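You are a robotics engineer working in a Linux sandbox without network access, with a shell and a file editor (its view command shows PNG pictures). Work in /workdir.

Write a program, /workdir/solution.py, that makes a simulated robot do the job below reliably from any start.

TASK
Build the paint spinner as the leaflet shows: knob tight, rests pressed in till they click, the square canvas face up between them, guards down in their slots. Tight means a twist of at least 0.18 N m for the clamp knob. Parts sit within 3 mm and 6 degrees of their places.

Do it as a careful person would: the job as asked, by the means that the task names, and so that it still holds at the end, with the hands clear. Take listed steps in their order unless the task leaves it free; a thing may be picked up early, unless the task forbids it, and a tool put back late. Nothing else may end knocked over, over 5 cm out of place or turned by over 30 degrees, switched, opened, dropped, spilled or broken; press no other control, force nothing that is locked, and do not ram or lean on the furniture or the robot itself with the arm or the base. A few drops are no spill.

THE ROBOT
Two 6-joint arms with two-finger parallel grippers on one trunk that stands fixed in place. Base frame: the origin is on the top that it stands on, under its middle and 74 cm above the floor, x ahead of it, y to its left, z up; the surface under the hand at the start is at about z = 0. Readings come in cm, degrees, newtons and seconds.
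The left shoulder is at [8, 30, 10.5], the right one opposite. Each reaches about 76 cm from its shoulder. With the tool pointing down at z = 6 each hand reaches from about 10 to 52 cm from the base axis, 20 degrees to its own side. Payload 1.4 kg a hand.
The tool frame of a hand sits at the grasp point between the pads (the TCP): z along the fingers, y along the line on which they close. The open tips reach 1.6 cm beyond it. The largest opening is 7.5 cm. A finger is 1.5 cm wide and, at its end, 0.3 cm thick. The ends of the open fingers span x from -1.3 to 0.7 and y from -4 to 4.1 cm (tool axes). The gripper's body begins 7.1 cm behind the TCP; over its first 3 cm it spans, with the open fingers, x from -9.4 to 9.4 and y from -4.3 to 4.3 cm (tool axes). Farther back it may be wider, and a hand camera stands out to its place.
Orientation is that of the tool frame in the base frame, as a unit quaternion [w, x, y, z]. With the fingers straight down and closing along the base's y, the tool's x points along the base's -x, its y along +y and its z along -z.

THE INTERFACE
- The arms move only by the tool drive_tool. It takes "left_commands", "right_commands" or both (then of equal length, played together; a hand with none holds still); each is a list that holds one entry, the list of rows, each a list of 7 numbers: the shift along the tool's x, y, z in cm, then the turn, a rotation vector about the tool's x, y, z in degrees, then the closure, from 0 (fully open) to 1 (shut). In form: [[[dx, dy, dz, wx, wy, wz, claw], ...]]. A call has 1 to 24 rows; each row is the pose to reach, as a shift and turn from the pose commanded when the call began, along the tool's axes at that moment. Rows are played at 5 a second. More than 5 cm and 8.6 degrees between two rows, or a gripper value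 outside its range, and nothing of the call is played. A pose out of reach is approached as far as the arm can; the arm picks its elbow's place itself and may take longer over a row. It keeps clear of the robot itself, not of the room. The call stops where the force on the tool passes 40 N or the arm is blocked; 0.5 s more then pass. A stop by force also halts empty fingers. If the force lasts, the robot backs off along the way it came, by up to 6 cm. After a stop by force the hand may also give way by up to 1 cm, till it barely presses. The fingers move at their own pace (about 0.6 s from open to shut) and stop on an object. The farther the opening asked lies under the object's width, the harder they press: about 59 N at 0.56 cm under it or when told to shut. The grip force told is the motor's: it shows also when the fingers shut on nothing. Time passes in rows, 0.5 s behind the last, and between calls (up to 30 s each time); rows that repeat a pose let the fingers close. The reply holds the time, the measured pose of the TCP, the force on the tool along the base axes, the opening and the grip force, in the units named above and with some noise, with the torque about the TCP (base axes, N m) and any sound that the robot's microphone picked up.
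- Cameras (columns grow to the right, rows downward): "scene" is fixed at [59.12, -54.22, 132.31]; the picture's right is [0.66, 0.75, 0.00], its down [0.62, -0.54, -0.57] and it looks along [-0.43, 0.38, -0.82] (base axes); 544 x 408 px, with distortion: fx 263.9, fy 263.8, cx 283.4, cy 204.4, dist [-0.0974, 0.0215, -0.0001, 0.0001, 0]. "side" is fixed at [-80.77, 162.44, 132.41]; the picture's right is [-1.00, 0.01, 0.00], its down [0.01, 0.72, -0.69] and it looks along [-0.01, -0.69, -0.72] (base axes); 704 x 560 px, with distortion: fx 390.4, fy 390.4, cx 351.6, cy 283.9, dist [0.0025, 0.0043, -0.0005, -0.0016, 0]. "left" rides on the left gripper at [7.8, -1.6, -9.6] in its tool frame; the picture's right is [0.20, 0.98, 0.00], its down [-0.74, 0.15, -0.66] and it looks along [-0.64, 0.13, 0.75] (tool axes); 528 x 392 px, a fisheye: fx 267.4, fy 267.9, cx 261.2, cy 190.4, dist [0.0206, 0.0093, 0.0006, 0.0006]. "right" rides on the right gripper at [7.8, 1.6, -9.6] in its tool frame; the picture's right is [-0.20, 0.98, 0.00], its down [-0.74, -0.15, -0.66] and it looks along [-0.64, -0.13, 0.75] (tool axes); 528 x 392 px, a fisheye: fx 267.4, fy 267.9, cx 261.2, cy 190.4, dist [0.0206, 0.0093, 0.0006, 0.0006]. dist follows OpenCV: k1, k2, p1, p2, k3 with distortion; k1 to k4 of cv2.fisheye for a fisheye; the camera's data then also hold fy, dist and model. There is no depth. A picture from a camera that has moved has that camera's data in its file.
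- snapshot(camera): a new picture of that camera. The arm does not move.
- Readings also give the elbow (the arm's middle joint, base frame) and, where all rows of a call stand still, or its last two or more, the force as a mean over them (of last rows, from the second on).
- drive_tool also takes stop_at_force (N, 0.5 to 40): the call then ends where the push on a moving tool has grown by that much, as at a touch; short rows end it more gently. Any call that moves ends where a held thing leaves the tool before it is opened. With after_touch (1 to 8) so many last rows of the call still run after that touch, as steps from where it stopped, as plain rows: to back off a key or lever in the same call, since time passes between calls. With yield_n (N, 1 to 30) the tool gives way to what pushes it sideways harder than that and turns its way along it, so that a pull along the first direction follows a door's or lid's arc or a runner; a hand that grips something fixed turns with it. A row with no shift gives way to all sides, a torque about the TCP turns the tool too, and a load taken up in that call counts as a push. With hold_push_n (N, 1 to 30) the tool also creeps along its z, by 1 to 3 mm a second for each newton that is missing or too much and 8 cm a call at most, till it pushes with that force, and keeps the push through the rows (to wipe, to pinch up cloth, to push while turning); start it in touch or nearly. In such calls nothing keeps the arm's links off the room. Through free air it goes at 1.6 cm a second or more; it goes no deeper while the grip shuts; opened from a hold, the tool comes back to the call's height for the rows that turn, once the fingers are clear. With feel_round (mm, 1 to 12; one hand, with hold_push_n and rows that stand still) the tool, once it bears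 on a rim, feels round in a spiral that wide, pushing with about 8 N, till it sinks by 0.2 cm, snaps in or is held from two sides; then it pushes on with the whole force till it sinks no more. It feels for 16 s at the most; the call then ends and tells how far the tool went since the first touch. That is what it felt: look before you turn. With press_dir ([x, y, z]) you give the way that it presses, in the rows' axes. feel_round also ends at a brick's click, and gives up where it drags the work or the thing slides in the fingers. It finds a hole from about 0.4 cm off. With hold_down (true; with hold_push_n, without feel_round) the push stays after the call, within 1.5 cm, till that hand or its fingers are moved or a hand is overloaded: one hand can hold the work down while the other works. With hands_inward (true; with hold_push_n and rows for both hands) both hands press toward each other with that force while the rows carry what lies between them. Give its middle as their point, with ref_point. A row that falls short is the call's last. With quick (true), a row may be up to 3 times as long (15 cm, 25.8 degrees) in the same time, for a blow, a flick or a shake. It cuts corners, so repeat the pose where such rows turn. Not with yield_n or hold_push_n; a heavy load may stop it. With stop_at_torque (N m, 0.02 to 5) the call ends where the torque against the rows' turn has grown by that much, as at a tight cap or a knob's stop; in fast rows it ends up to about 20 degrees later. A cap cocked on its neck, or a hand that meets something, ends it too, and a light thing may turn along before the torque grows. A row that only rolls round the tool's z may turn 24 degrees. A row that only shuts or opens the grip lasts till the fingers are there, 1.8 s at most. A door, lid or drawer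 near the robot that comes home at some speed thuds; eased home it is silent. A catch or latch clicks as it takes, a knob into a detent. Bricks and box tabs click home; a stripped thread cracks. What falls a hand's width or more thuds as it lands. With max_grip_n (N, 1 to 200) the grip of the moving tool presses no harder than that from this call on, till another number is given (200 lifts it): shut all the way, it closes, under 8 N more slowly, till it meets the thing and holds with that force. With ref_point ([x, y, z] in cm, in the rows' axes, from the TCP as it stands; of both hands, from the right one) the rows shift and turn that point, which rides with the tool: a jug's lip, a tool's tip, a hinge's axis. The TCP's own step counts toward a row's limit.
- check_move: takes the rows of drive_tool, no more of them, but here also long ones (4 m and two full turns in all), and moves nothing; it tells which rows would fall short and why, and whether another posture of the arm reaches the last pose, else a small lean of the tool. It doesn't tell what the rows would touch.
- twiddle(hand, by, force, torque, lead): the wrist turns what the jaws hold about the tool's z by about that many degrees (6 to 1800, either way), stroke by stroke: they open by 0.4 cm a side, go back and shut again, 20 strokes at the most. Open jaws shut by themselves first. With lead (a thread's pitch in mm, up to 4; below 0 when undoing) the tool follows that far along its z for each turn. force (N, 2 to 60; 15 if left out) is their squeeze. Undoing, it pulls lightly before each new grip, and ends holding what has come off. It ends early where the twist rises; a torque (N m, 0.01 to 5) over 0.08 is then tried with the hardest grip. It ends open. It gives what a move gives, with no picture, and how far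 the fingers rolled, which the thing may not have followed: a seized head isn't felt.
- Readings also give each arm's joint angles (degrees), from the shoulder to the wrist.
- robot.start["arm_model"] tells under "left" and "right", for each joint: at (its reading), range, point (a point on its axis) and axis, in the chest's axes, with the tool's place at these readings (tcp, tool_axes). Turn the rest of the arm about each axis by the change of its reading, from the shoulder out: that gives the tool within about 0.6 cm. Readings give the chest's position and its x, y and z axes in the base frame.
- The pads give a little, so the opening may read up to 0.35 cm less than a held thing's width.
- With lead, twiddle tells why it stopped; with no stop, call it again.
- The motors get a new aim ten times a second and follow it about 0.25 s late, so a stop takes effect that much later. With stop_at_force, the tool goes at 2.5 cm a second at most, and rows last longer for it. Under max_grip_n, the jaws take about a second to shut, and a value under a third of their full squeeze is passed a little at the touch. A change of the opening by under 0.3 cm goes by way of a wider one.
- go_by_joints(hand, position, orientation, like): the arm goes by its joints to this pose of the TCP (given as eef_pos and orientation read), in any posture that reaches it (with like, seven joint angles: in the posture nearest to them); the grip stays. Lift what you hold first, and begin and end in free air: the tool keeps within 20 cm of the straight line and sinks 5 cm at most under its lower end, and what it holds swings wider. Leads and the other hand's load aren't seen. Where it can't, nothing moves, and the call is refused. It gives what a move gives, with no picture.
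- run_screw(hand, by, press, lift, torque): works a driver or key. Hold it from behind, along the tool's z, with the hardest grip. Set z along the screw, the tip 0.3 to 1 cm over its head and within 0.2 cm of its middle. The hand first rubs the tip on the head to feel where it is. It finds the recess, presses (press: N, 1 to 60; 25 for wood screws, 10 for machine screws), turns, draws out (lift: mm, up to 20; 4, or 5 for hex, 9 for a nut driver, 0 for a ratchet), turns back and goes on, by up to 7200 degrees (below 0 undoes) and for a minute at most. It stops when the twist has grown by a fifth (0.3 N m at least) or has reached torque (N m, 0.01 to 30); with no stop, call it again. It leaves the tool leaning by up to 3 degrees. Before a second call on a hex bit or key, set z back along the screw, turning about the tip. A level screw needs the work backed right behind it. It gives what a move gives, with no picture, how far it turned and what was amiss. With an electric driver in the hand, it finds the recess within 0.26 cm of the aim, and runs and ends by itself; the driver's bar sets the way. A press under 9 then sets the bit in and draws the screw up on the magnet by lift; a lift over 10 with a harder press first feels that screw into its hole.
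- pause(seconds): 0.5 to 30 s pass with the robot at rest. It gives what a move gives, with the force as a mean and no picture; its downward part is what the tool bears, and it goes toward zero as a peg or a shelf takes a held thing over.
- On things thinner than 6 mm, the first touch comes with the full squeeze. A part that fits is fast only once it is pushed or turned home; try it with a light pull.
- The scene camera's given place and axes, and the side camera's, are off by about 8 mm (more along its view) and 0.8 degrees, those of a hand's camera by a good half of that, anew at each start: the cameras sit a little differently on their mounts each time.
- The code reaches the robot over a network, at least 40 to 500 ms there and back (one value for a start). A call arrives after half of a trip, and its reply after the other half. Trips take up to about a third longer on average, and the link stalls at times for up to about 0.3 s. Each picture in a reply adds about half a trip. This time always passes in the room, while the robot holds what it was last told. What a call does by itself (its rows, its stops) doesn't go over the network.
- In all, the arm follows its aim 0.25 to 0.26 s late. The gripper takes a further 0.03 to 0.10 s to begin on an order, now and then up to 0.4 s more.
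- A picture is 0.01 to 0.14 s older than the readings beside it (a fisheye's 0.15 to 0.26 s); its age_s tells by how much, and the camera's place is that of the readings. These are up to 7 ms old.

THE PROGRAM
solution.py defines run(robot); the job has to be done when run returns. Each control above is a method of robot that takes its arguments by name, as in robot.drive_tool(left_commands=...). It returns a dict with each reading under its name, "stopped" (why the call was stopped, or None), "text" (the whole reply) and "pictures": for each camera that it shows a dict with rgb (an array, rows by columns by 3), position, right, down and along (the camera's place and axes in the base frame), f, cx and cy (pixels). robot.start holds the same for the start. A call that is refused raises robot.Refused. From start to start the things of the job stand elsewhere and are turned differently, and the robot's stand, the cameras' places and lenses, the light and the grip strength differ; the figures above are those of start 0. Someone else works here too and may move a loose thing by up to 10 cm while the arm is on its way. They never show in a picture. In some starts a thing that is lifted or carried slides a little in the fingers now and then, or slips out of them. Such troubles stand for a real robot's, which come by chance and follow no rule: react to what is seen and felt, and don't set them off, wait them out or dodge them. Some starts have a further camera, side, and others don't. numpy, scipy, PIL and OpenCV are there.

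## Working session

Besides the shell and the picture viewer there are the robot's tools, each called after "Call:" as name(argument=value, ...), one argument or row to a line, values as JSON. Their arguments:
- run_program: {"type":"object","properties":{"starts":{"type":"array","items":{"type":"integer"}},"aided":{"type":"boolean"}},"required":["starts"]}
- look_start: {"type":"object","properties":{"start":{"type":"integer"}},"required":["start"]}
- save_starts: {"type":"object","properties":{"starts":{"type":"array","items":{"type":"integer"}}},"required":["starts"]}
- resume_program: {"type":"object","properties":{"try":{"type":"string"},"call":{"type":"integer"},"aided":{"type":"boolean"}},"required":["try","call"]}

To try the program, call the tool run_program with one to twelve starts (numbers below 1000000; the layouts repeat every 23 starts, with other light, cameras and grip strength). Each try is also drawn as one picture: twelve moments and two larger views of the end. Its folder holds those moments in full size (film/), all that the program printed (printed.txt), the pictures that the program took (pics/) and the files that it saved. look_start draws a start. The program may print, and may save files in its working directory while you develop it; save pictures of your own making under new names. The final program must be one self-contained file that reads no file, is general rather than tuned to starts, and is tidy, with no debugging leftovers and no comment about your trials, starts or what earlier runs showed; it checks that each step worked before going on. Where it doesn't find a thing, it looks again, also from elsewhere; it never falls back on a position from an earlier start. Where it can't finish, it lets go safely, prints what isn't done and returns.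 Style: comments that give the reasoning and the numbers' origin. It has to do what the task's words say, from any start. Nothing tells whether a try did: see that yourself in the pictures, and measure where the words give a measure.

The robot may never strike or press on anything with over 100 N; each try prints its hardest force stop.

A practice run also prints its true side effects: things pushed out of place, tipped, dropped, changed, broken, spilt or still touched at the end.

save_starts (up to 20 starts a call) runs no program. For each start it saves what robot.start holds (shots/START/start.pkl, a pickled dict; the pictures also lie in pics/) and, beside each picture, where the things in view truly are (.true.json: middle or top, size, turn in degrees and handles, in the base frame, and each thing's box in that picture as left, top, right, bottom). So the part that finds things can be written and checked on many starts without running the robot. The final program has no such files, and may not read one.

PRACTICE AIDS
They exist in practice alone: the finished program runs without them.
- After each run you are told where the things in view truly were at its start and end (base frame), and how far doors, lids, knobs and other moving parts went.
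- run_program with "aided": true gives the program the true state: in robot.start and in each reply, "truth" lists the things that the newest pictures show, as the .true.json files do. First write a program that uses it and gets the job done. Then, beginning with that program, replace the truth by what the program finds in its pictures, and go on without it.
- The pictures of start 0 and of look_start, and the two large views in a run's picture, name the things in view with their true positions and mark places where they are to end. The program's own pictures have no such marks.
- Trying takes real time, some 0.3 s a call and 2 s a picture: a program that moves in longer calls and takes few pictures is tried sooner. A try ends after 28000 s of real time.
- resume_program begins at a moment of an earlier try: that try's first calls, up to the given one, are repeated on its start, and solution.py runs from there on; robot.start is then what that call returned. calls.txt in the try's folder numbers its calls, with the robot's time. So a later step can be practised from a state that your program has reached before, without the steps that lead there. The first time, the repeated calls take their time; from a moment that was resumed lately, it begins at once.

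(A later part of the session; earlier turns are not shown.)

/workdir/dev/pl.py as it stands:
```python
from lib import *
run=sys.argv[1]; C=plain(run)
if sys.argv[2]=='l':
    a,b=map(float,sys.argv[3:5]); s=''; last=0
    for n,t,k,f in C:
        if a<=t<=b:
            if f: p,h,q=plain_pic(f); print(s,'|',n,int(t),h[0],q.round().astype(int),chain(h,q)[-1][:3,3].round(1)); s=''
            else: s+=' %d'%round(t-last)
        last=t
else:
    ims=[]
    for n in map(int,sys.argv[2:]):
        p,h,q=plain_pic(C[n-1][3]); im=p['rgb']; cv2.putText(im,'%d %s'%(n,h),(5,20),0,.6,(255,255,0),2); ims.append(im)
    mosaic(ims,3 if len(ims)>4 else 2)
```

```bash
cd /workdir/dev; python3 pl.py 033_start1006 735 749 753 759 762 772; sed -n 735,752p ../runs/033_start1006/calls.txt | tr '\n' ';'; grep -h "blocked" ../runs/0*/notes.txt | cut -c1-250 | head; grep -l "blocked" ../runs/0*/notes.txt
```

```text
735 1496.7 s snapshot;736 1498.4 s drive_tool;737 1501.4 s drive_tool;738 1508.2 s drive_tool;739 1512.8 s drive_tool;740 1515.9 s drive_tool;741 1516.8 s drive_tool;742 1517.7 s drive_tool;743 1518.6 s drive_tool;744 1519.7 s drive_tool;745 1520.8 s drive_tool;746 1521.8 s drive_tool;747 1522.6 s drive_tool;748 1527.5 s drive_tool;749 1527.6 s snapshot;750 1532.6 s drive_tool;751 1538.9 s drive_tool;752 1541.9 s drive_tool;[40 101s] stopped: stopped in row 12 (right hand): the arm was blocked (forearm on something outside); the commanded pose is now the measured one
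<run_path>.Trouble: stopped in row 12 (right hand): the arm was blocked (forearm on something outside); the commanded pose is now the measured one
[83 239s] stopped: stopped in row 16 (right hand): the arm was blocked (arm near the robot's body); the commanded pose is now the measured one
<run_path>.Trouble: stopped in row 16 (right hand): the arm was blocked (arm near the robot's body); the commanded pose is now the measured one
[296 792s] stopped: stopped in row 19 (right hand): the arm was blocked (arm near the robot's body); the commanded pose is now the measured one
[296 792s] TROUBLE Trouble("stopped in row 19 (right hand): the arm was blocked (arm near the robot's body); the commanded pose is now the measured one")
../runs/009_start15/notes.txt
../runs/011_start0/notes.txt
../runs/022_start27/notes.txt
```

View /workdir/dev/a.png

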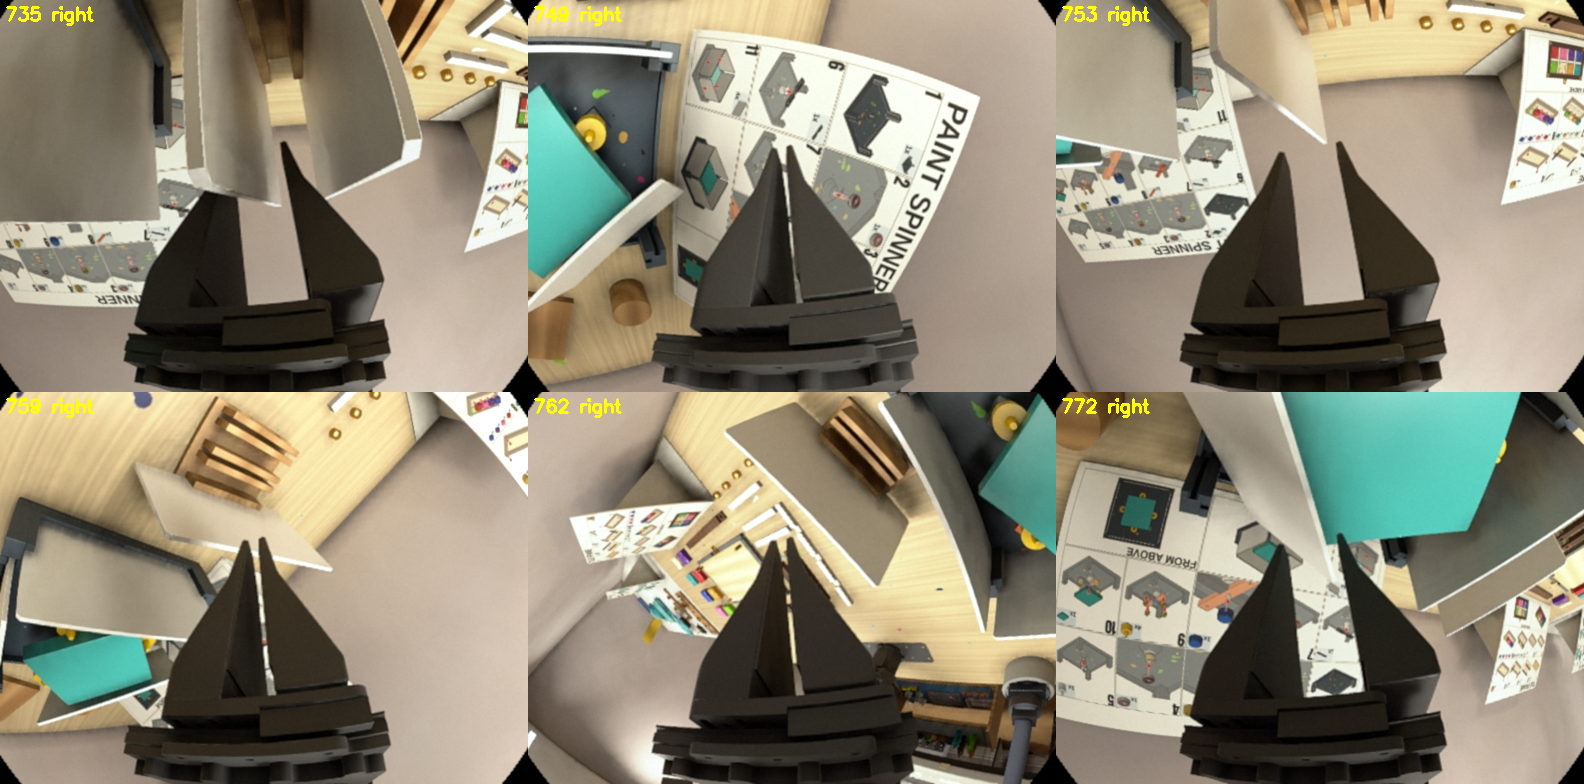

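```bash
cd /workdir/dev; python3 pl.py 033_start1000 l 700 1200 | cut -c1-200 | head -70
```

```text
 | 322 700 l [-72   5 126 -25 -21 -63] [ 23.6 -16.3  16.6]
 2 | 324 702 r [ 15  20  86  75   2 -56] [ 39.2 -25.1  10.8]
 | 325 703 l [-72   5 126 -25 -21 -63] [ 23.6 -16.3  16.6]
 2 2 | 328 707 r [ 15  21  87  74   0 -57] [ 39.2 -25.    9.6]
 | 329 707 l [-72   5 126 -25 -21 -63] [ 23.6 -16.3  16.6]
 19 | 331 726 r [ 15  23  87  73   1 -57] [ 39.5 -25.1   8.1]
 | 332 727 l [-72   5 126 -25 -21 -63] [ 23.6 -16.3  16.5]
 2 1 2 2 | 337 734 r [ 15  22  81  77   1 -58] [ 40.5 -24.9  11. ]
 | 338 735 l [-72   5 126 -25 -21 -63] [ 23.6 -16.3  16.5]
 6 2 | 341 742 r [-41  38  67  71  -4 -40] [ 36.4 -58.8   6.5]
 3 2 2 2 | 346 751 r [-41  39  72  65  -3 -40] [ 36.5 -58.7   3.4]
 2 | 348 753 r [-41  39  73  64  -4 -39] [ 36.8 -58.6   3.4]
 2 2 5 | 352 762 r [ 4 15 85 75  1  6] [ 38.  -27.7  13.4]
 | 353 762 l [-72   5 126 -25 -21 -63] [ 23.6 -16.3  16.5]
 2 2 2 2 | 358 770 r [ 4 15 89 71  1  7] [ 38.1 -27.5  11.5]
 | 359 770 l [-72   5 126 -25 -21 -63] [ 23.6 -16.3  16.5]
 2 2 2 | 363 776 r [ 4 19 86 72  0  6] [ 38.3 -27.5  10.5]
 | 364 777 l [-72   5 126 -25 -21 -63] [ 23.6 -16.3  16.5]
 2 1 3 2 2 2 2 1 1 1 3 1 2 8 2 | 380 812 r [-41  37  68  71  -4 -38] [ 36.3 -58.7   6.5]
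 1 2 2 5 2 4 | 387 828 r [-22  25  68  77  30 -67] [ 38.5 -56.   19.2]
 3 | 389 832 r [ -20   52   29   78   30 -106] [ 52.9 -59.7  19.1]
 3 | 391 835 r [ -18   47   34   71   11 -109] [ 57.5 -54.7  19.5]
 3 | 393 838 r [ -19   34   55   74   24 -100] [ 47.9 -55.3  19.1]
 6 2 | 396 845 r [ 19  20  94  62 -11 -68] [ 40.2 -19.2   6.1]
 1 2 3 4 | 401 856 r [ 21  12  77  61   3 -96] [ 49.2 -19.1  22.1]
 3 | 403 859 r [  35   34   59   69   21 -102] [ 51.8 -10.   17.1]
 3 | 405 862 r [ 45  32  52  83  27 -81] [44.9 -6.9 21.2]
 2 | 407 864 r [ 53  27  59  86  38 -81] [40.9 -6.7 23.8]
 6 2 | 410 873 r [-13  23  86  63 -12 -61] [ 43.6 -39.1   7.9]
 4 | 412 877 r [ 21 -12 124  46  33 -13] [ 33.1 -30.   11.7]
 5 3 | 415 885 r [-21  10 104  62  -4 101] [ 39.8 -36.9   8.9]
 5 | 417 890 r [-43 -13 108  77 -31 113] [ 32.8 -38.5  20.7]
 3 | 419 893 r [-62   7 103  67 -38 100] [ 33.1 -51.8  16. ]
 5 | 421 898 r [  0   5 115  81 -39  58] [ 25.6 -16.5  13.8]
 5 2 | 424 906 r [-97 -16 105  80 -19 105] [ 12.2 -55.5  21. ]
 5 1 | 427 912 r [  3  13  95  68 -40  90] [ 39.4 -14.   16.9]
 2 | 429 915 r [  5   9 100  76 -34  95] [ 34.9 -14.5  15.6]
 4 | 431 920 r [-56  26  93  42 -46 105] [ 42.8 -58.3  12.6]
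 4 | 433 924 r [-89   2 105  45 -12 109] [ 14.3 -70.   16. ]
 4 | 435 928 r [-56  26  84  50 -22 112] [ 40.7 -64.2  12.2]
 5 | 437 933 r [  6  25  72  48 -40  87] [ 52.4 -11.3  23.2]
 4 5 | 440 942 l [ 41 -15 114  78  43 -53] [29.1 31.6 20.7]
 3 | 442 945 l [  0  28  69  86  12 -63] [42.3 22.7 14.3]
 4 | 444 949 l [-28   4 113  81  33 -33] [17.6 11.6 13.3]
 4 | 446 954 l [  7  19  83  43  39 -68] [52.2 21.6 20.8]
 4 | 448 957 l [-12  34  67  82  37 -41] [40.4 10.4 14.6]
 4 | 450 962 l [ 37  19  75  72  27 -65] [43.3 44.5 19.7]
 4 | 452 966 l [-28  25  81  85  21 -75] [30.8  5.8 12.9]
 4 | 454 971 l [ 46   0 112  85   2 -16] [18.4 40.1 11.6]
 8 2 | 457 980 l [ 9 40 59 66 11 69] [53.9 39.   8.7]
 5 3 | 460 989 l [  13   27   83   60  -11 -106] [49.3 39.1  7.5]
 2 | 462 991 l [  13   26   83   60  -10 -106] [49.5 38.7  7.7]
 8 | 464 999 l [ 14  16 107  23 -14 -95] [51.5 41.4  6.8]
 5 4 | 467 1008 l [10 33 75 61 10 90] [51.2 39.2  6.9]
 2 | 469 1010 l [10 33 76 61 11 90] [50.7 39.4  6.4]
 6 5 | 472 1021 r [-90 -11 124  84 -34  39] [ 17.6 -43.   14.7]
 4 | 474 1026 r [ -3  22  80  79 -36  65] [ 41.4 -19.1  17.1]
 5 | 476 1031 r [-59  12  87  61 -27 112] [ 36.6 -59.6  19.9]
 4 | 478 1035 r [-92   8  80  68  -8  86] [ 11.1 -69.4  22. ]
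 5 1 | 481 1041 r [ -2  -5 110  72 -34  91] [ 32.3 -17.9  17.7]
 3 | 483 1045 r [-33   4 105  50 -42  95] [ 43.3 -36.8  18.9]
 4 | 485 1049 r [-55  28  77  55 -28 107] [ 42.6 -62.8  15.3]
 5 1 | 488 1055 r [ 29 -11 123  64 -20 106] [22.9 -9.3 11.7]
 4 | 490 1060 r [ 21  24  61  84 -14  82] [40.7 -8.  20.1]
 5 1 | 493 1066 r [-92   8 107  66 -42  77] [ 19.3 -59.6  14.7]
 5 1 4 | 497 1077 l [  0  16  90  78  39 -47] [36.3 17.3 16.6]
 3 | 499 1080 l [ 17  -7 109  73  19 -56] [31.1 28.4 15.6]
 3 | 501 1083 l [ 25   2  99  43  26 -85] [46.8 36.5 21.4]
 3 | 503 1087 l [ 20 -14 121  73  35 -62] [28.  24.6 16.1]
 3 | 505 1090 l [  -9   17   99   69   42 -101] [37.1 10.9 13.3]
```

```bash
cd /workdir/dev; grep -H "] block" ../runs/0{29,30,31,32}_*/notes.txt | awk '{split($1,a,"[/_]"); s=substr(a[4],6); if ($6<3.2) print a[3], s, "L" s%23, $4,$5,$6,$7,$8,$9,$10,$11,$12,$13}' | cut -c1-120; grep -h -B6 -A3 "TROUBLE OutOfReach('the right arm would" ../runs/031_start186/notes.txt | cut -c1-260
```

```text
029 142 L4 54 1.37 2.2 [-70.33 17.47 133.71 -34.45 -31.15 84.23] 
029 143 L5 69 1.24 2.15 [-68.53 11.7 142.27 -20.94 -53.11 72.26] 
029 146 L8 51 1.07 0.87 [-72.66 30.59 103.75 -4.3 -43.47 49.88] 
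029 147 L9 71 2.24 1.26 [-17.25 35.92 75.89 59.64 35.42 -11.74] 
029 149 L11 32 1.39 0.31 [-69.44 37.94 81.46 19.95 -13.2 101.87] 
029 151 L13 12 0.72 -0.96 [-57.52 21.95 103.57 14.37 2.61 100.62] 
029 152 L14 11 1.58 -0.51 [-72.02 50.54 55.65 37.17 -10.33 89.43] 
029 154 L16 17 1.23 -0.19 [-50.26 55.92 46.54 34.79 26.83 -46.55] 
029 155 L17 42 1.52 2.04 [-75.11 28.64 110.32 -11.7 -45.41 64.18] 
029 159 L21 47 1.8 3.17 [-74.96 36.88 103.72 -18.45 -44.07 84.54] 
029 160 L22 46 2.18 -1.04 [-74.56 18.47 122.07 -8.52 -39.87 71. ]
030 161 L0 51 0.96 0.72 [-59.69 17.59 119.88 -15.47 -23.21 -69.57] 
030 167 L6 58 1.02 2.84 [-70.62 13.92 141.45 -32.56 -44.98 86.68] 
030 174 L13 26 0.76 1.66 [-73.86 35.77 104.84 -23.81 -54.15 -96.07] 
030 175 L14 15 0.88 0.65 [-72.73 44.42 71.44 19.38 -16.41 79.48] 
030 177 L16 18 1.59 -0.27 [-62.94 36.02 86.21 0.56 -20.18 -68.68] 
030 179 L18 62 0.88 0.91 [-63.83 16.82 122.89 -9.1 -44.21 -96.72] 
030 183 L22 44 0.61 2.33 [-78.01 31.44 112.45 -20.52 -55.28 65.34] 
031 184 L0 42 0.68 0.56 [ -66.3 23.35 108.37 3.81 -44.8 -101.81]
031 185 L1 28 1.06 0.32 [-70.29 10.17 121.85 6.32 -15.17 94.89] 
031 186 L2 26 1.73 -2.15 [-55.07 41.78 68.19 28.8 9.34 -46.28] 
031 187 L3 75 1.77 2.52 [-71.61 14.27 138.92 -28.35 -43.02 78.62] 
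031 188 L4 49 0.85 1.31 [-66.99 13.14 132.84 -19.45 -26.77 101.39] 
031 191 L7 37 0.95 0.61 [-54.38 20.35 111.81 -10.39 -15.68 -77.49] 
031 193 L9 100 1.52 2.43 [-15.03 18.12 111.75 11.27 46.74 3.75] 
031 194 L10 57 1.52 3.18 [-13.57 39.72 73.88 58.46 47.02 -11.66] 
031 195 L11 23 0.65 1.21 [ -70.13 36.59 88.07 9.82 -43.68 -110.59]
031 198 L14 20 0.82 0.92 [-74.43 45.34 72.61 16.5 -23.84 80.62] 
031 200 L16 25 0.86 0.29 [-49.42 55.07 50.42 32.31 30.03 -55.08] 
031 203 L19 48 1.61 1.46 [-76.82 28.91 100.55 11.33 -39. 65.21] 
032 189 L5 52 0.75 -2.35 [-60.28 11.29 147.81 -38.69 -51.73 60.62] 
032 190 L6 57 2.15 1.69 [-71. 11.88 133.18 -10.6 -40.64 85.63] 
032 192 L8 45 0.89 0.51 [ -57.14 8.66 131. -6.92 -37.08 -108.75]
032 196 L12 69 1.34 0.55 [-72.93 20.11 127.18 -5.19 -64.29 60.56] 
032 197 L13 29 1.16 -0.44 [-74.32 35.3 90.1 14.45 -29.8 86.46] 
032 199 L15 42 0.83 -0.08 [-57.39 9.21 130.76 -6.4 -40.84 -94.87] 
032 201 L17 39 0.64 0.96 [-75.82 30.81 102.24 6.4 -49.48 61.56] 
032 202 L18 54 1.94 -0.54 [-63.26 21.44 105.88 17.19 -21.1 84.09] 
032 204 L20 53 1.28 0.8 [-47.61 0.36 137.79 -16.97 -9.43 -73.41] 
032 206 L22 48 2.26 -1.28 [-72.31 20.03 109.12 11.42 -30.96 60.85] 
032 214 L7 40 0.77 2.06 [-57.08 21.39 129.4 -49.9 -10.73 -54.2 ]
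[393 880s] stroke 7 34 [ 0.  0. -1.] [[ 12.04   6.09 101.54  70.38  -0.27 -73.9 ]
 [ -3.62   5.52 102.19  70.31  -0.27  75.45]]
[393 880s] block 26 1.73 -2.15 [-55.07  41.78  68.19  28.8    9.34 -46.28]
[399 894s]  turned 30 10.56 F-1,-3,4 M0.06 w3.04  | kno 0.2,0.2 z8.4 y65 t7 | bla 0.1,-0.0 z6.2 y-44 t2 | hub 0.1,0.1 z2.8 y68 t2
[401 896s] text: right hand out of reach, approached as far as the arm can: row 1 (row 1: the arm would meet the other arm; short by 0.6 cm and 9.0 degrees)
[402 897s] text: right hand out of reach, approached as far as the arm can: row 1 (row 1: the arm would meet the other arm; short by 1.0 cm and 0.0 degrees)
[402 897s] TROUBLE OutOfReach('the right arm would meet the robot') 
[405 904s] knob 0.92*
[416 933s] inspect knob 138 0.02 [21.49 12.95  0.95] 0.0
[416 933s] knob 0.18* 0.06
```

```bash
cd /workdir/dev; sed -n 364,380p ../runs/033_start1000/calls.txt | tr '\n' ';'; ls ../runs/033_start1000/film; python3 pl.py 033_start1002 l 360 630 | cut -c1-120
```

```text
364 777.3 s snapshot;365 779.5 s drive_tool;366 780.6 s drive_tool;367 784.0 s drive_tool;368 786.5 s drive_tool;369 788.2 s drive_tool;370 789.9 s drive_tool;371 792.4 s drive_tool;372 793.8 s drive_tool;373 794.8 s drive_tool;374 795.8 s drive_tool;375 798.5 s drive_tool;376 799.8 s drive_tool;377 802.3 s drive_tool;378 809.8 s drive_tool;379 811.8 s drive_tool;380 812.0 s snapshot;00_0s.png
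01_56s.png
02_104s.png
03_172s.png
04_313s.png
05_489s.png
06_679s.png
07_899s.png
08_1119s.png
09_1379s.png
10_1704s.png
11_2081s.png
 5 2 | 153 366 r [ 30  16 100  58   1  -3] [ 34.3 -14.4   6.4]
 3 2 2 | 157 372 r [ 31  18 104  51   2  -3] [ 34.2 -14.    3.1]
 2 2 4 5 2 | 163 387 r [19 20 85 68  2  1] [ 39.  -19.2  10. ]
 | 164 387 l [-21  13  91  45  57  95] [42.8  3.2 18.9]
 3 2 2 | 168 393 r [19 22 88 63  1  1] [ 39.4 -19.1   7.7]
 | 169 393 l [-21  13  91  45  57  95] [42.8  3.2 18.9]
 2 2 | 172 397 r [19 22 91 60  1  1] [ 39.4 -19.    6.7]
 | 173 398 l [-21  13  91  45  57  95] [42.8  3.2 18.9]
 3 1 1 2 | 178 405 r [19 20 90 62  2  1] [ 39.  -19.    7.9]
 | 179 405 l [-21  14  91  45  57  95] [42.8  3.1 18.9]
 5 | 181 410 r [ -2 -42 146  58  20  58] [ 20.8 -32.6   6.4]
 5 3 | 184 418 r [  -8   -8  129   82  -16 -100] [ 19.5 -31.5   6.4]
 4 | 186 422 r [-38 -37 142  62 -17 -69] [ 18.6 -38.7   6.8]
 14 | 188 436 r [-28 -30 141  78 -19 -98] [ 16.  -33.8   6. ]
 3 2 | 191 441 r [-22 -30 147  70 -20 -92] [ 16.1 -32.5   3.2]
 2 2 | 194 445 r [-15 -36 149  68 -16 -80] [ 16.3 -32.2   3.4]
 2 4 2 3 | 199 456 r [-11 -44 145  54  -3 -60] [ 22.  -36.1   7.6]
 5 2 | 202 463 r [-12 -34 143  46  17  46] [ 24.7 -35.7   6.5]
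 4 | 204 466 r [-35   5 106  80   3  80] [ 28.1 -40.9   9.9]
 10 | 206 476 r [ -2 -40 148  63  16  54] [ 17.6 -31.7   4.5]
 2 1 2 3 3 | 212 488 r [ -5   1 125  83  24  72] [ 18.6 -34.2   6.8]
 5 3 | 215 496 r [-25  -2 122  81 -24 -85] [ 21.8 -34.5   7.1]
 2 | 217 498 r [-25  -2 122  81 -24 -86] [ 21.6 -34.5   7. ]
 13 | 219 511 r [-13 -13 130  81 -23 -82] [ 18.7 -30.3   7.4]
 5 3 | 222 519 r [ -7 -21 134  77  22  80] [ 18.1 -33.7   7.1]
 4 | 224 523 r [-36 -22 135  75  11 108] [ 18.7 -38.    6.4]
 14 | 226 536 r [  3 -33 139  73  25  92] [ 19.6 -32.5   7.5]
 6 3 | 229 545 r [-20 -38 142  56  -4 -47] [ 20.6 -37.4   7.3]
 4 | 231 549 r [ -12  -12  129   84  -17 -113] [ 19.7 -31.8   7.1]
 12 | 233 561 r [-30 -28 136  67 -18 -90] [ 21.2 -37.5   7.4]
 5 2 | 236 568 r [  4  -8 129  81  29  75] [ 18.4 -33.5   7.3]
 2 | 238 570 r [  4  -9 129  81  29  75] [ 18.5 -33.5   7.4]
 9 | 240 579 r [ -3 -40 147  63  16  54] [ 17.8 -31.7   4.6]
 2 1 2 3 3 | 246 590 r [-11 -13 129  71  14  76] [ 22.2 -33.    6.6]
 5 3 | 249 598 r [-28 -16 132  73 -19 -80] [ 20.  -35.9   6.7]
 3 | 251 601 r [ -21   -3  125   85  -21 -111] [ 20.8 -33.3   6.5]
```

```bash
cd /workdir/dev; python3 pl.py 033_start1002 188 194 206 212 240 251; grep CHECKP ../runs/032_start197/notes.txt | head -8; sed -n 30,80p t11.py
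```

```text
[88 207s] CHECKPOINT survey
[153 366s] CHECKPOINT done lower bearing
[271 640s] CHECKPOINT done spacer
[339 794s] CHECKPOINT done upper bearing
[363 832s] CHECKPOINT done hub
[395 890s] CHECKPOINT done black arm
[437 965s] CHECKPOINT done orange arm
[524 1201s] CHECKPOINT done knob
        if not s.loose(k): t=Thing(k,s.first[k],1); s.put(t,t.pose)
        t=min(s.loose(k),key=lambda t:tilt(t.pose))
        if "move" in t.tried and tilt(t.pose)<50: s.put(t,shift(s.ground_under(t.middle)*k.is_round*UP)@flattened(t.pose))
        0; s.first=dict(s.first); s.first[k]=t.pose; return t
    def grip_cross(s,arm,*a): s.robot.minw[arm.hand]=2.7; super().grip_cross(arm,*a)
    def free_helper(s):
        super().free_helper(); s.robot.minw={h:0 for h in SIDE}
    def feel(s,h,*a): return True
def scene(s):
    r=Fake(s); b=B(r); T={}
    for f in glob.glob(f'shots/{s}/**/*.true.json',recursive=True):
        J=json.load(open(f))
        for t in (J if isinstance(J,list) else [v for v in J.values() if isinstance(v,list)][0]):
            if t not in T.setdefault(t['name'],[]) and all(u['centre']!=t['centre'] for u in T[t['name']]): T[t['name']].append(t)
    t=T['spinner base'][0]; b.base=upright([*t['centre'][:2],0],t['yaw']+90); b.add_base(); b.set_wall(min(b.wall_y,b.base[1,3]-49))
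    b.raise_hands()
    del b.solids['unseen']; b.solids['leaflets']=Solid.spanning([0,b.wall_y+20,-1],[25,b.wall_y+66,32],shift([b.base[0,3]+15,0,0])@turn(1,25))
    b.solids["clutter"] = Solid.spanning([-200, -200, -50], [200, 200, 2.2])
    for k in KINDS:
        for t in T.get(TN.get(k.name,'spinner parts board'),[]):
            th=Thing(k,true_pose({'W':np.eye(4)},k,t),1); th.tilt=t['tilt']; b.put(th,th.pose)
            if t['tilt']>8 and k.is_round:
                y=TILT.get((s%23,k.name)); print(s,k.name,t) if y is None else b.put(th,upright(t['centre'],y)@turn(1,min(t['tilt'],180-t['tilt']))@shift(-k.middle))
    b.add_supports(); b.narrow_view={}
    for arm in b.arms:
        b.narrow_view[arm] = View(r.start["pictures"][arm.hand], arm, arm.q); b.narrow_view[arm].clear = b.narrow_view[arm].clear_of_hand(0.5)
    return b
OUT=[]; TILT={(9,'knob'):5,(13,'bearing'):-159,(1,'spacer'):179,(2,'knob'):0,(3,'bearing'):10,(8,'bearing'):-179,(13,'spacer'):15}
class REC: last_truth=[]
lib.REC=REC
def nt(*a):
    if a[0]=='==': OUT.append('%s%.0f'%(a[2][0],a[3])+'D'*(a[-1] is None))
    elif a[0]=='TROUBLE': OUT.append('!'+a[1][9:-2]+a[2][:1500])
    elif a[0]=='guards' and min(a[1])>3: OUT.append(''.join('FLNR....'[i] for i in a[2])+str(a[3]))
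    elif a[0]=='canvas': OUT.append(' '.join('%.1f'%c for c,_ in a[1]))
    elif a[0]=='steady': OUT.append("(%d,%d)"%(a[1],a[3]))
import traceback; lib._tb=traceback; lib.note=nt; lib.rel=lib.tell=lib.sense=lambda *a:''
if __name__=='__main__':
  S=eval(sys.argv[2]) if len(sys.argv)>2 else range(23)
  for s in list(S)[int(sys.argv[1])::2]:
    b=scene(s); OUT.clear(); T0=time.time()
    steps=b.steps(); import os
    if os.environ.get('G'):
        steps=steps[12:]
        for t in list(b.things):
            if t.kind not in (GUARD,BOARD): b.put(t,None)
        c=Thing(CANVAS,None,1); c.is_built_in=True; b.put(c,b.base@upright(CANVAS_Z*UP,20))
    if os.environ.get('C'):
        steps=steps[11:]
        for t in list(b.things):
            if t.kind not in (GUARD,BOARD,CANVAS): b.put(t,None)
```

View /workdir/dev/a.png

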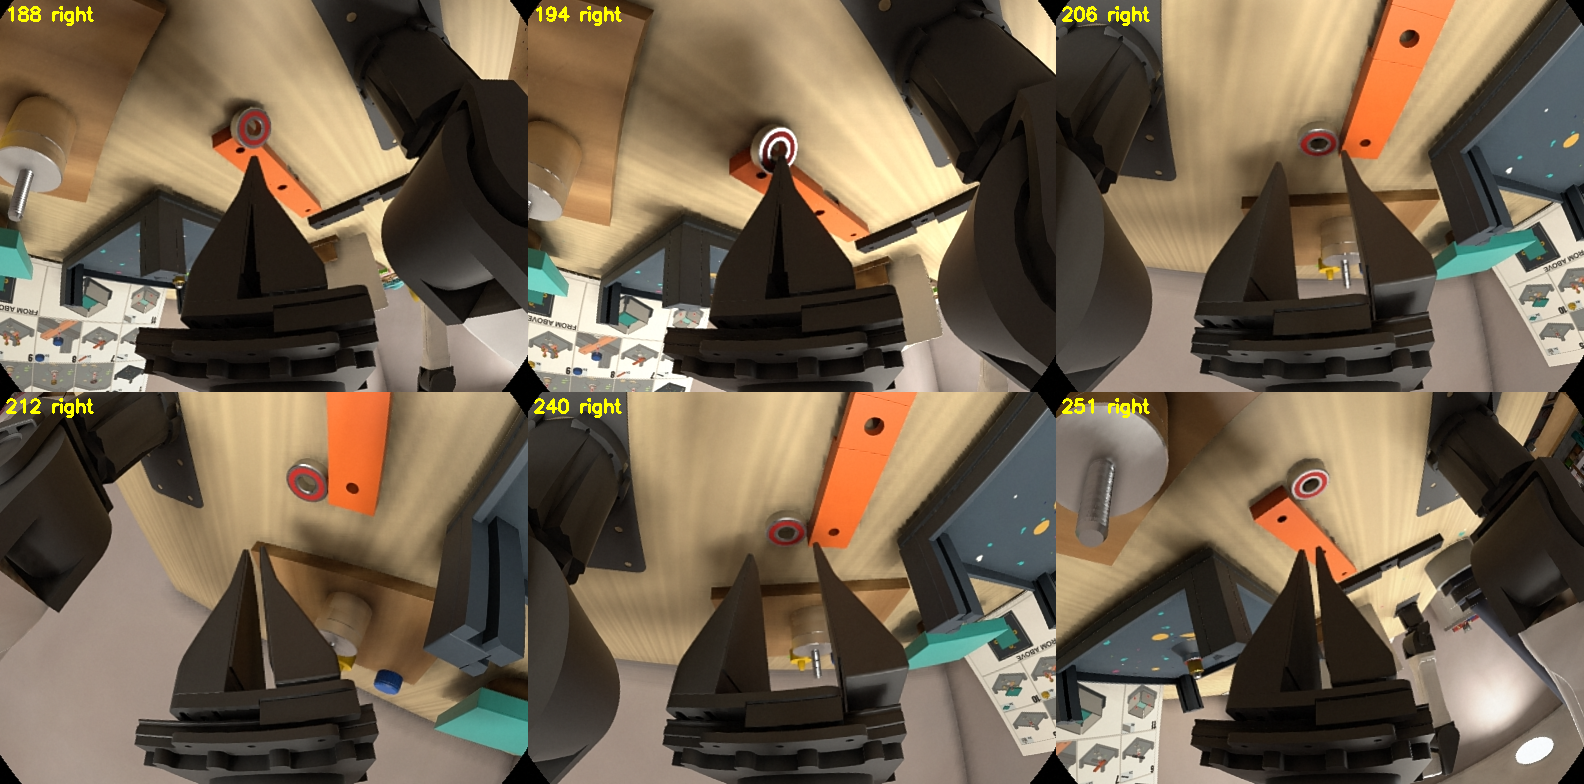

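```bash
cd /workdir/dev; wc -l src/*; cat src/10_geom.py
```

```text
   235 src/10_geom.py
   389 src/20_arm.py
   277 src/30_view.py
   329 src/40_parts.py
   440 src/50_bench.py
   566 src/60_hands.py
   579 src/70_build.py
  2815 total
"""Builds the paint spinner: bearing, spacer, bearing, hub, black arm, orange arm,
knob, four rests, canvas, four guards.

Lengths are in cm, angles in degrees and forces in newtons, in the robot's base frame.
"""
import contextlib
import functools
import heapq
import itertools

import cv2
import numpy as np
from scipy import ndimage
from scipy.optimize import least_squares
from scipy.spatial.distance import cdist
from scipy.spatial.transform import Rotation

UP = np.array([0.0, 0.0, 1.0])


class Trouble(Exception):
    """A step did not work; the text says what was seen or felt."""


class Lost(Trouble):
    """A part is not where it was: it has been moved, or has slipped from the fingers."""


class OutOfReach(Trouble):
    """The robot would not go all the way to a pose."""


# A search among random postures that comes up empty raises ValueError; a new try may do better.
MISHAPS = (Trouble, ValueError)


# ---------------------------------------------------------------- geometry
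# A pose is a 4 x 4 matrix. All helpers take stacks of them as well.

def turn(axis, angle):
    """The pose that turns about coordinate axis 0, 1 or 2."""
    a = np.radians(angle)
    pose = np.zeros(np.shape(a) + (4, 4)) + np.eye(4)
    i, j = (axis + 1) % 3, (axis + 2) % 3
    pose[..., i, i] = pose[..., j, j] = np.cos(a)
    pose[..., j, i] = np.sin(a)
    pose[..., i, j] = -np.sin(a)
    return pose


def shift(vector):
    pose = np.zeros(np.shape(vector)[:-1] + (4, 4)) + np.eye(4)
    pose[..., :3, 3] = vector
    return pose


def twist(six):
    """The pose made of a shift and a rotation vector."""
    pose = shift(six[:3])
    pose[:3, :3] = cv2.Rodrigues(np.radians(six[3:]))[0]
    return pose


def untwist(pose):
    return np.r_[pose[:3, 3], Rotation.from_matrix(pose[:3, :3]).as_rotvec(degrees=True)]


def inverse(pose):
    return np.linalg.inv(pose)


def place(pose, points):
    """Points given in the frame of a pose, in the frame around it."""
    if np.ndim(points) == 1:
        return pose[..., :3, :3] @ np.asarray(points, float) + pose[..., :3, 3]
    return points @ np.swapaxes(pose[..., :3, :3], -1, -2) + pose[..., None, :3, 3]


def norm(vectors):
    return np.sqrt(np.einsum("...i,...i", vectors, vectors))


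def unit(vectors):
    return vectors / (norm(vectors)[..., None] + 1e-12)


def wrap(angle, period=360):
    return (angle + period / 2) % period - period / 2


def heading(vector):
    return np.degrees(np.arctan2(vector[..., 1], vector[..., 0]))


def tilt(pose):
    """How far the z axis of a pose is from straight up."""
    return np.degrees(np.arccos(np.clip(pose[..., 2, 2], -1, 1)))


def upright(point, yaw=0.0):
    return shift(point) @ turn(2, yaw)


def flattened(pose):
    """The upright pose on the bench under a pose."""
    return upright(pose[:3, 3] * [1, 1, 0], heading(pose[:3, 0]))


def between(a, b, share):
    return a @ twist(share * untwist(inverse(a) @ b))


def grid(*axes):
    """All combinations of the values given, one in each row."""
    return np.stack(np.meshgrid(*axes, indexing="ij"), -1).reshape(-1, len(axes)).astype(float)


def hand_down(yaw, lean=0.0, toward=0.0):
    """The tool pointing down, its camera facing `yaw`, then leant to point `toward`."""
    return turn(2, toward) @ turn(1, -lean) @ turn(2, yaw - toward) @ turn(1, 180)


def solve(residuals, start, rounds=6):
    """Gauss-Newton steps; returns the solution and its information matrix."""
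    x = np.array(start, float)
    for _ in range(rounds):
        r = residuals(x)
        jac = np.array([residuals(x + 1e-4 * e) - r for e in np.eye(len(x))]).T / 1e-4
        step = np.linalg.lstsq(jac, -r, rcond=None)[0]
        x += step
        if np.abs(step).max() < 2e-3:
            break
    return x, jac.T @ jac


class Solid:
    """A box or an upright cylinder about the origin of a pose, to be kept clear of."""

    def __init__(self, pose, half, is_round=False):
        self.pose, self.half, self.is_round = pose, np.array(half, float), is_round
        self.inward = inverse(pose)

    @classmethod
    def spanning(cls, low, high, frame=np.eye(4)):
        low, high = np.array(low, float), np.array(high, float)
        return cls(frame @ shift((low + high) / 2), np.abs(high - low) / 2)

    def distance(self, points):
        x, y, z = np.abs(np.moveaxis(place(self.inward, points), -1, 0))
        beyond = [np.sqrt(x * x + y * y) - self.half[0]] if self.is_round else [x - self.half[0], y - self.half[1]]
        beyond.append(z - self.half[2])
        return np.sqrt(sum(np.maximum(d, 0) ** 2 for d in beyond)) + np.minimum(functools.reduce(np.maximum, beyond), 0)

    def hides(self, eye, points):
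        a = place(self.inward, eye)
        d = place(self.inward, points) - a + 1e-9
        near, far = (-self.half - a) / d, (self.half - a) / d
        enter, leave = np.minimum(near, far).max(-1), np.maximum(near, far).min(-1)
        return (enter < leave) & (enter < 1) & (leave > 0)


# -------------------------------------------------------------- kinematics
# The links are those of robot.start["arm_model"], with its idle third joint left out
# and the left arm's mirrored joints counted in the sense of the right arm's.

SIDE = {"left": 1, "right": -1}
LINKS = np.array([[6, 0, 10.5], [2, 0, 0], [0, 0, 26.404], [24.5, 0, 6], [0, 0, -7.4], [0, 0, 0]])
SHOULDER_Y = 30.0
TCP = np.array([4.4, 0, 16.63])
Q_MIN = np.array([-148, -88, 2, -88, -88, -118.0])
Q_MAX = np.array([148, 118, 175, 88, 88, 118.0])
# With the elbow bent by less, the arm has no reach to spare for corrections.
STRAIGHT = 25


def chain(hand, q, link_errors=0.0):
    """The frames of the six joints and, last, that of the tool."""
    links = LINKS + link_errors
    turns = (turn(2, q[..., 0]), turn(1, q[..., 1]), turn(1, q[..., 2] - 90), turn(1, q[..., 3] - 90),
             turn(0, -q[..., 4]), turn(1, 180) @ turn(2, q[..., 5]))
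    frames = [shift([0, SHOULDER_Y * SIDE[hand], 0])]
    for link, joint in zip(links, turns):
        frames.append(frames[-1] @ shift(link) @ joint)
    return frames[1:] + [frames[-1] @ shift(TCP)]


def joints_of(hand, pose):
    """The elbow-up joint angles that read as this tool pose; NaN out of reach."""
    wrist = place(pose, -TCP) - LINKS[0] - [0, SHOULDER_Y * SIDE[hand], 0]
    swing = heading(wrist)
    local = turn(2, -swing) @ pose
    sideways = np.degrees(np.arcsin(np.clip(-local[..., 1, 2], -1, 1)))
    pitch = np.arctan2(-local[..., 0, 2], -local[..., 2, 2])
    rolled = turn(1, 180) @ turn(0, sideways) @ turn(1, -np.degrees(pitch)) @ local
    out = norm(wrist[..., :2]) - LINKS[1, 0] - LINKS[4, 2] * np.sin(pitch)
    high = wrist[..., 2] - LINKS[4, 2] * np.cos(pitch)
    upper, fore = norm(LINKS[2]), norm(LINKS[3])
    c = (out ** 2 + high ** 2 - upper ** 2 - fore ** 2) / (2 * upper * fore)
    bend = np.arccos(np.where(np.abs(c) <= 1, c, np.nan))
    shoulder = np.degrees(np.arctan2(out, high) - np.arctan2(fore * np.sin(bend), upper + fore * c))
    elbow = np.degrees(bend + np.arctan2(LINKS[3, 2], LINKS[3, 0]))
    return np.stack([swing, shoulder, elbow, np.degrees(pitch) + 180 - shoulder - elbow, sideways,
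                     heading(rolled[..., :3, 0])], -1)


def sag(q):
    """How far gravity bends each joint beyond its reading: the moments of the links' weights (N m)
    times the joints' give (degrees to the N m), as fitted to hand-camera pictures."""
    upper, fore, wrist = np.radians(np.cumsum(q[..., 1:4], -1) - [0, 13.8, 0]).T
    moments = np.cumsum([1.6 * np.sin(wrist), 5.1 * np.sin(fore), 8.6 * np.sin(upper)], 0)[::-1].T
    return moments * [0.046, 0.04, 0.19] @ np.eye(3, 6, 1)


def room_in_joints(q):
    """Degrees left to the nearest joint stop; negative out of reach."""
    return np.nan_to_num(np.minimum(q - Q_MIN, Q_MAX - q).min(-1), nan=-99)


@functools.lru_cache(maxsize=None)
def hand_balls(hand, opening):
    """The hand as balls (x, y, z, radius) in the tool frame: the two wedge-shaped fingers (FINGER_EDGES,
    and a heel behind those) at one or several openings, the gripper's body, the camera and the wrist."""
    balls = []
    for z in (1.42, 0.7, -0.2, -1.2, -2.4, -3.6, -4.9, -6):
        r = np.interp(z, [-7, -4.9, -1.2, 1.4], [1.3, 1.2, 0.4, 0.18])
        back = np.interp(z, [-6, -4.9, 1.4], [-9.8, -6.5, -0.75])
        for x in np.linspace(back + r, 0.58 - r, int((0.58 - back) / (0.7 + r)) + 1):
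            balls += [(x, s * (width / 2 + r), z, r) for s, width in grid([-1, 1], np.unique(opening))]
    balls += [(x, y, -8.6, 1.6) for x, y in grid([-8, -5.6, -3.2, -0.8], [-2.8, 0, 2.8])]
    y = -1.6 * SIDE[hand]
    balls += [(7.9, y, -9.7, 2.3), (4.6, y / 2, -12.3, 1.5), (1.5, 0, -14, 1.5)]
    balls += [(-4.4, 0, -12, 3.4), (-4.4, 0, -16.6, 4.4)]
    return np.array(balls)
```

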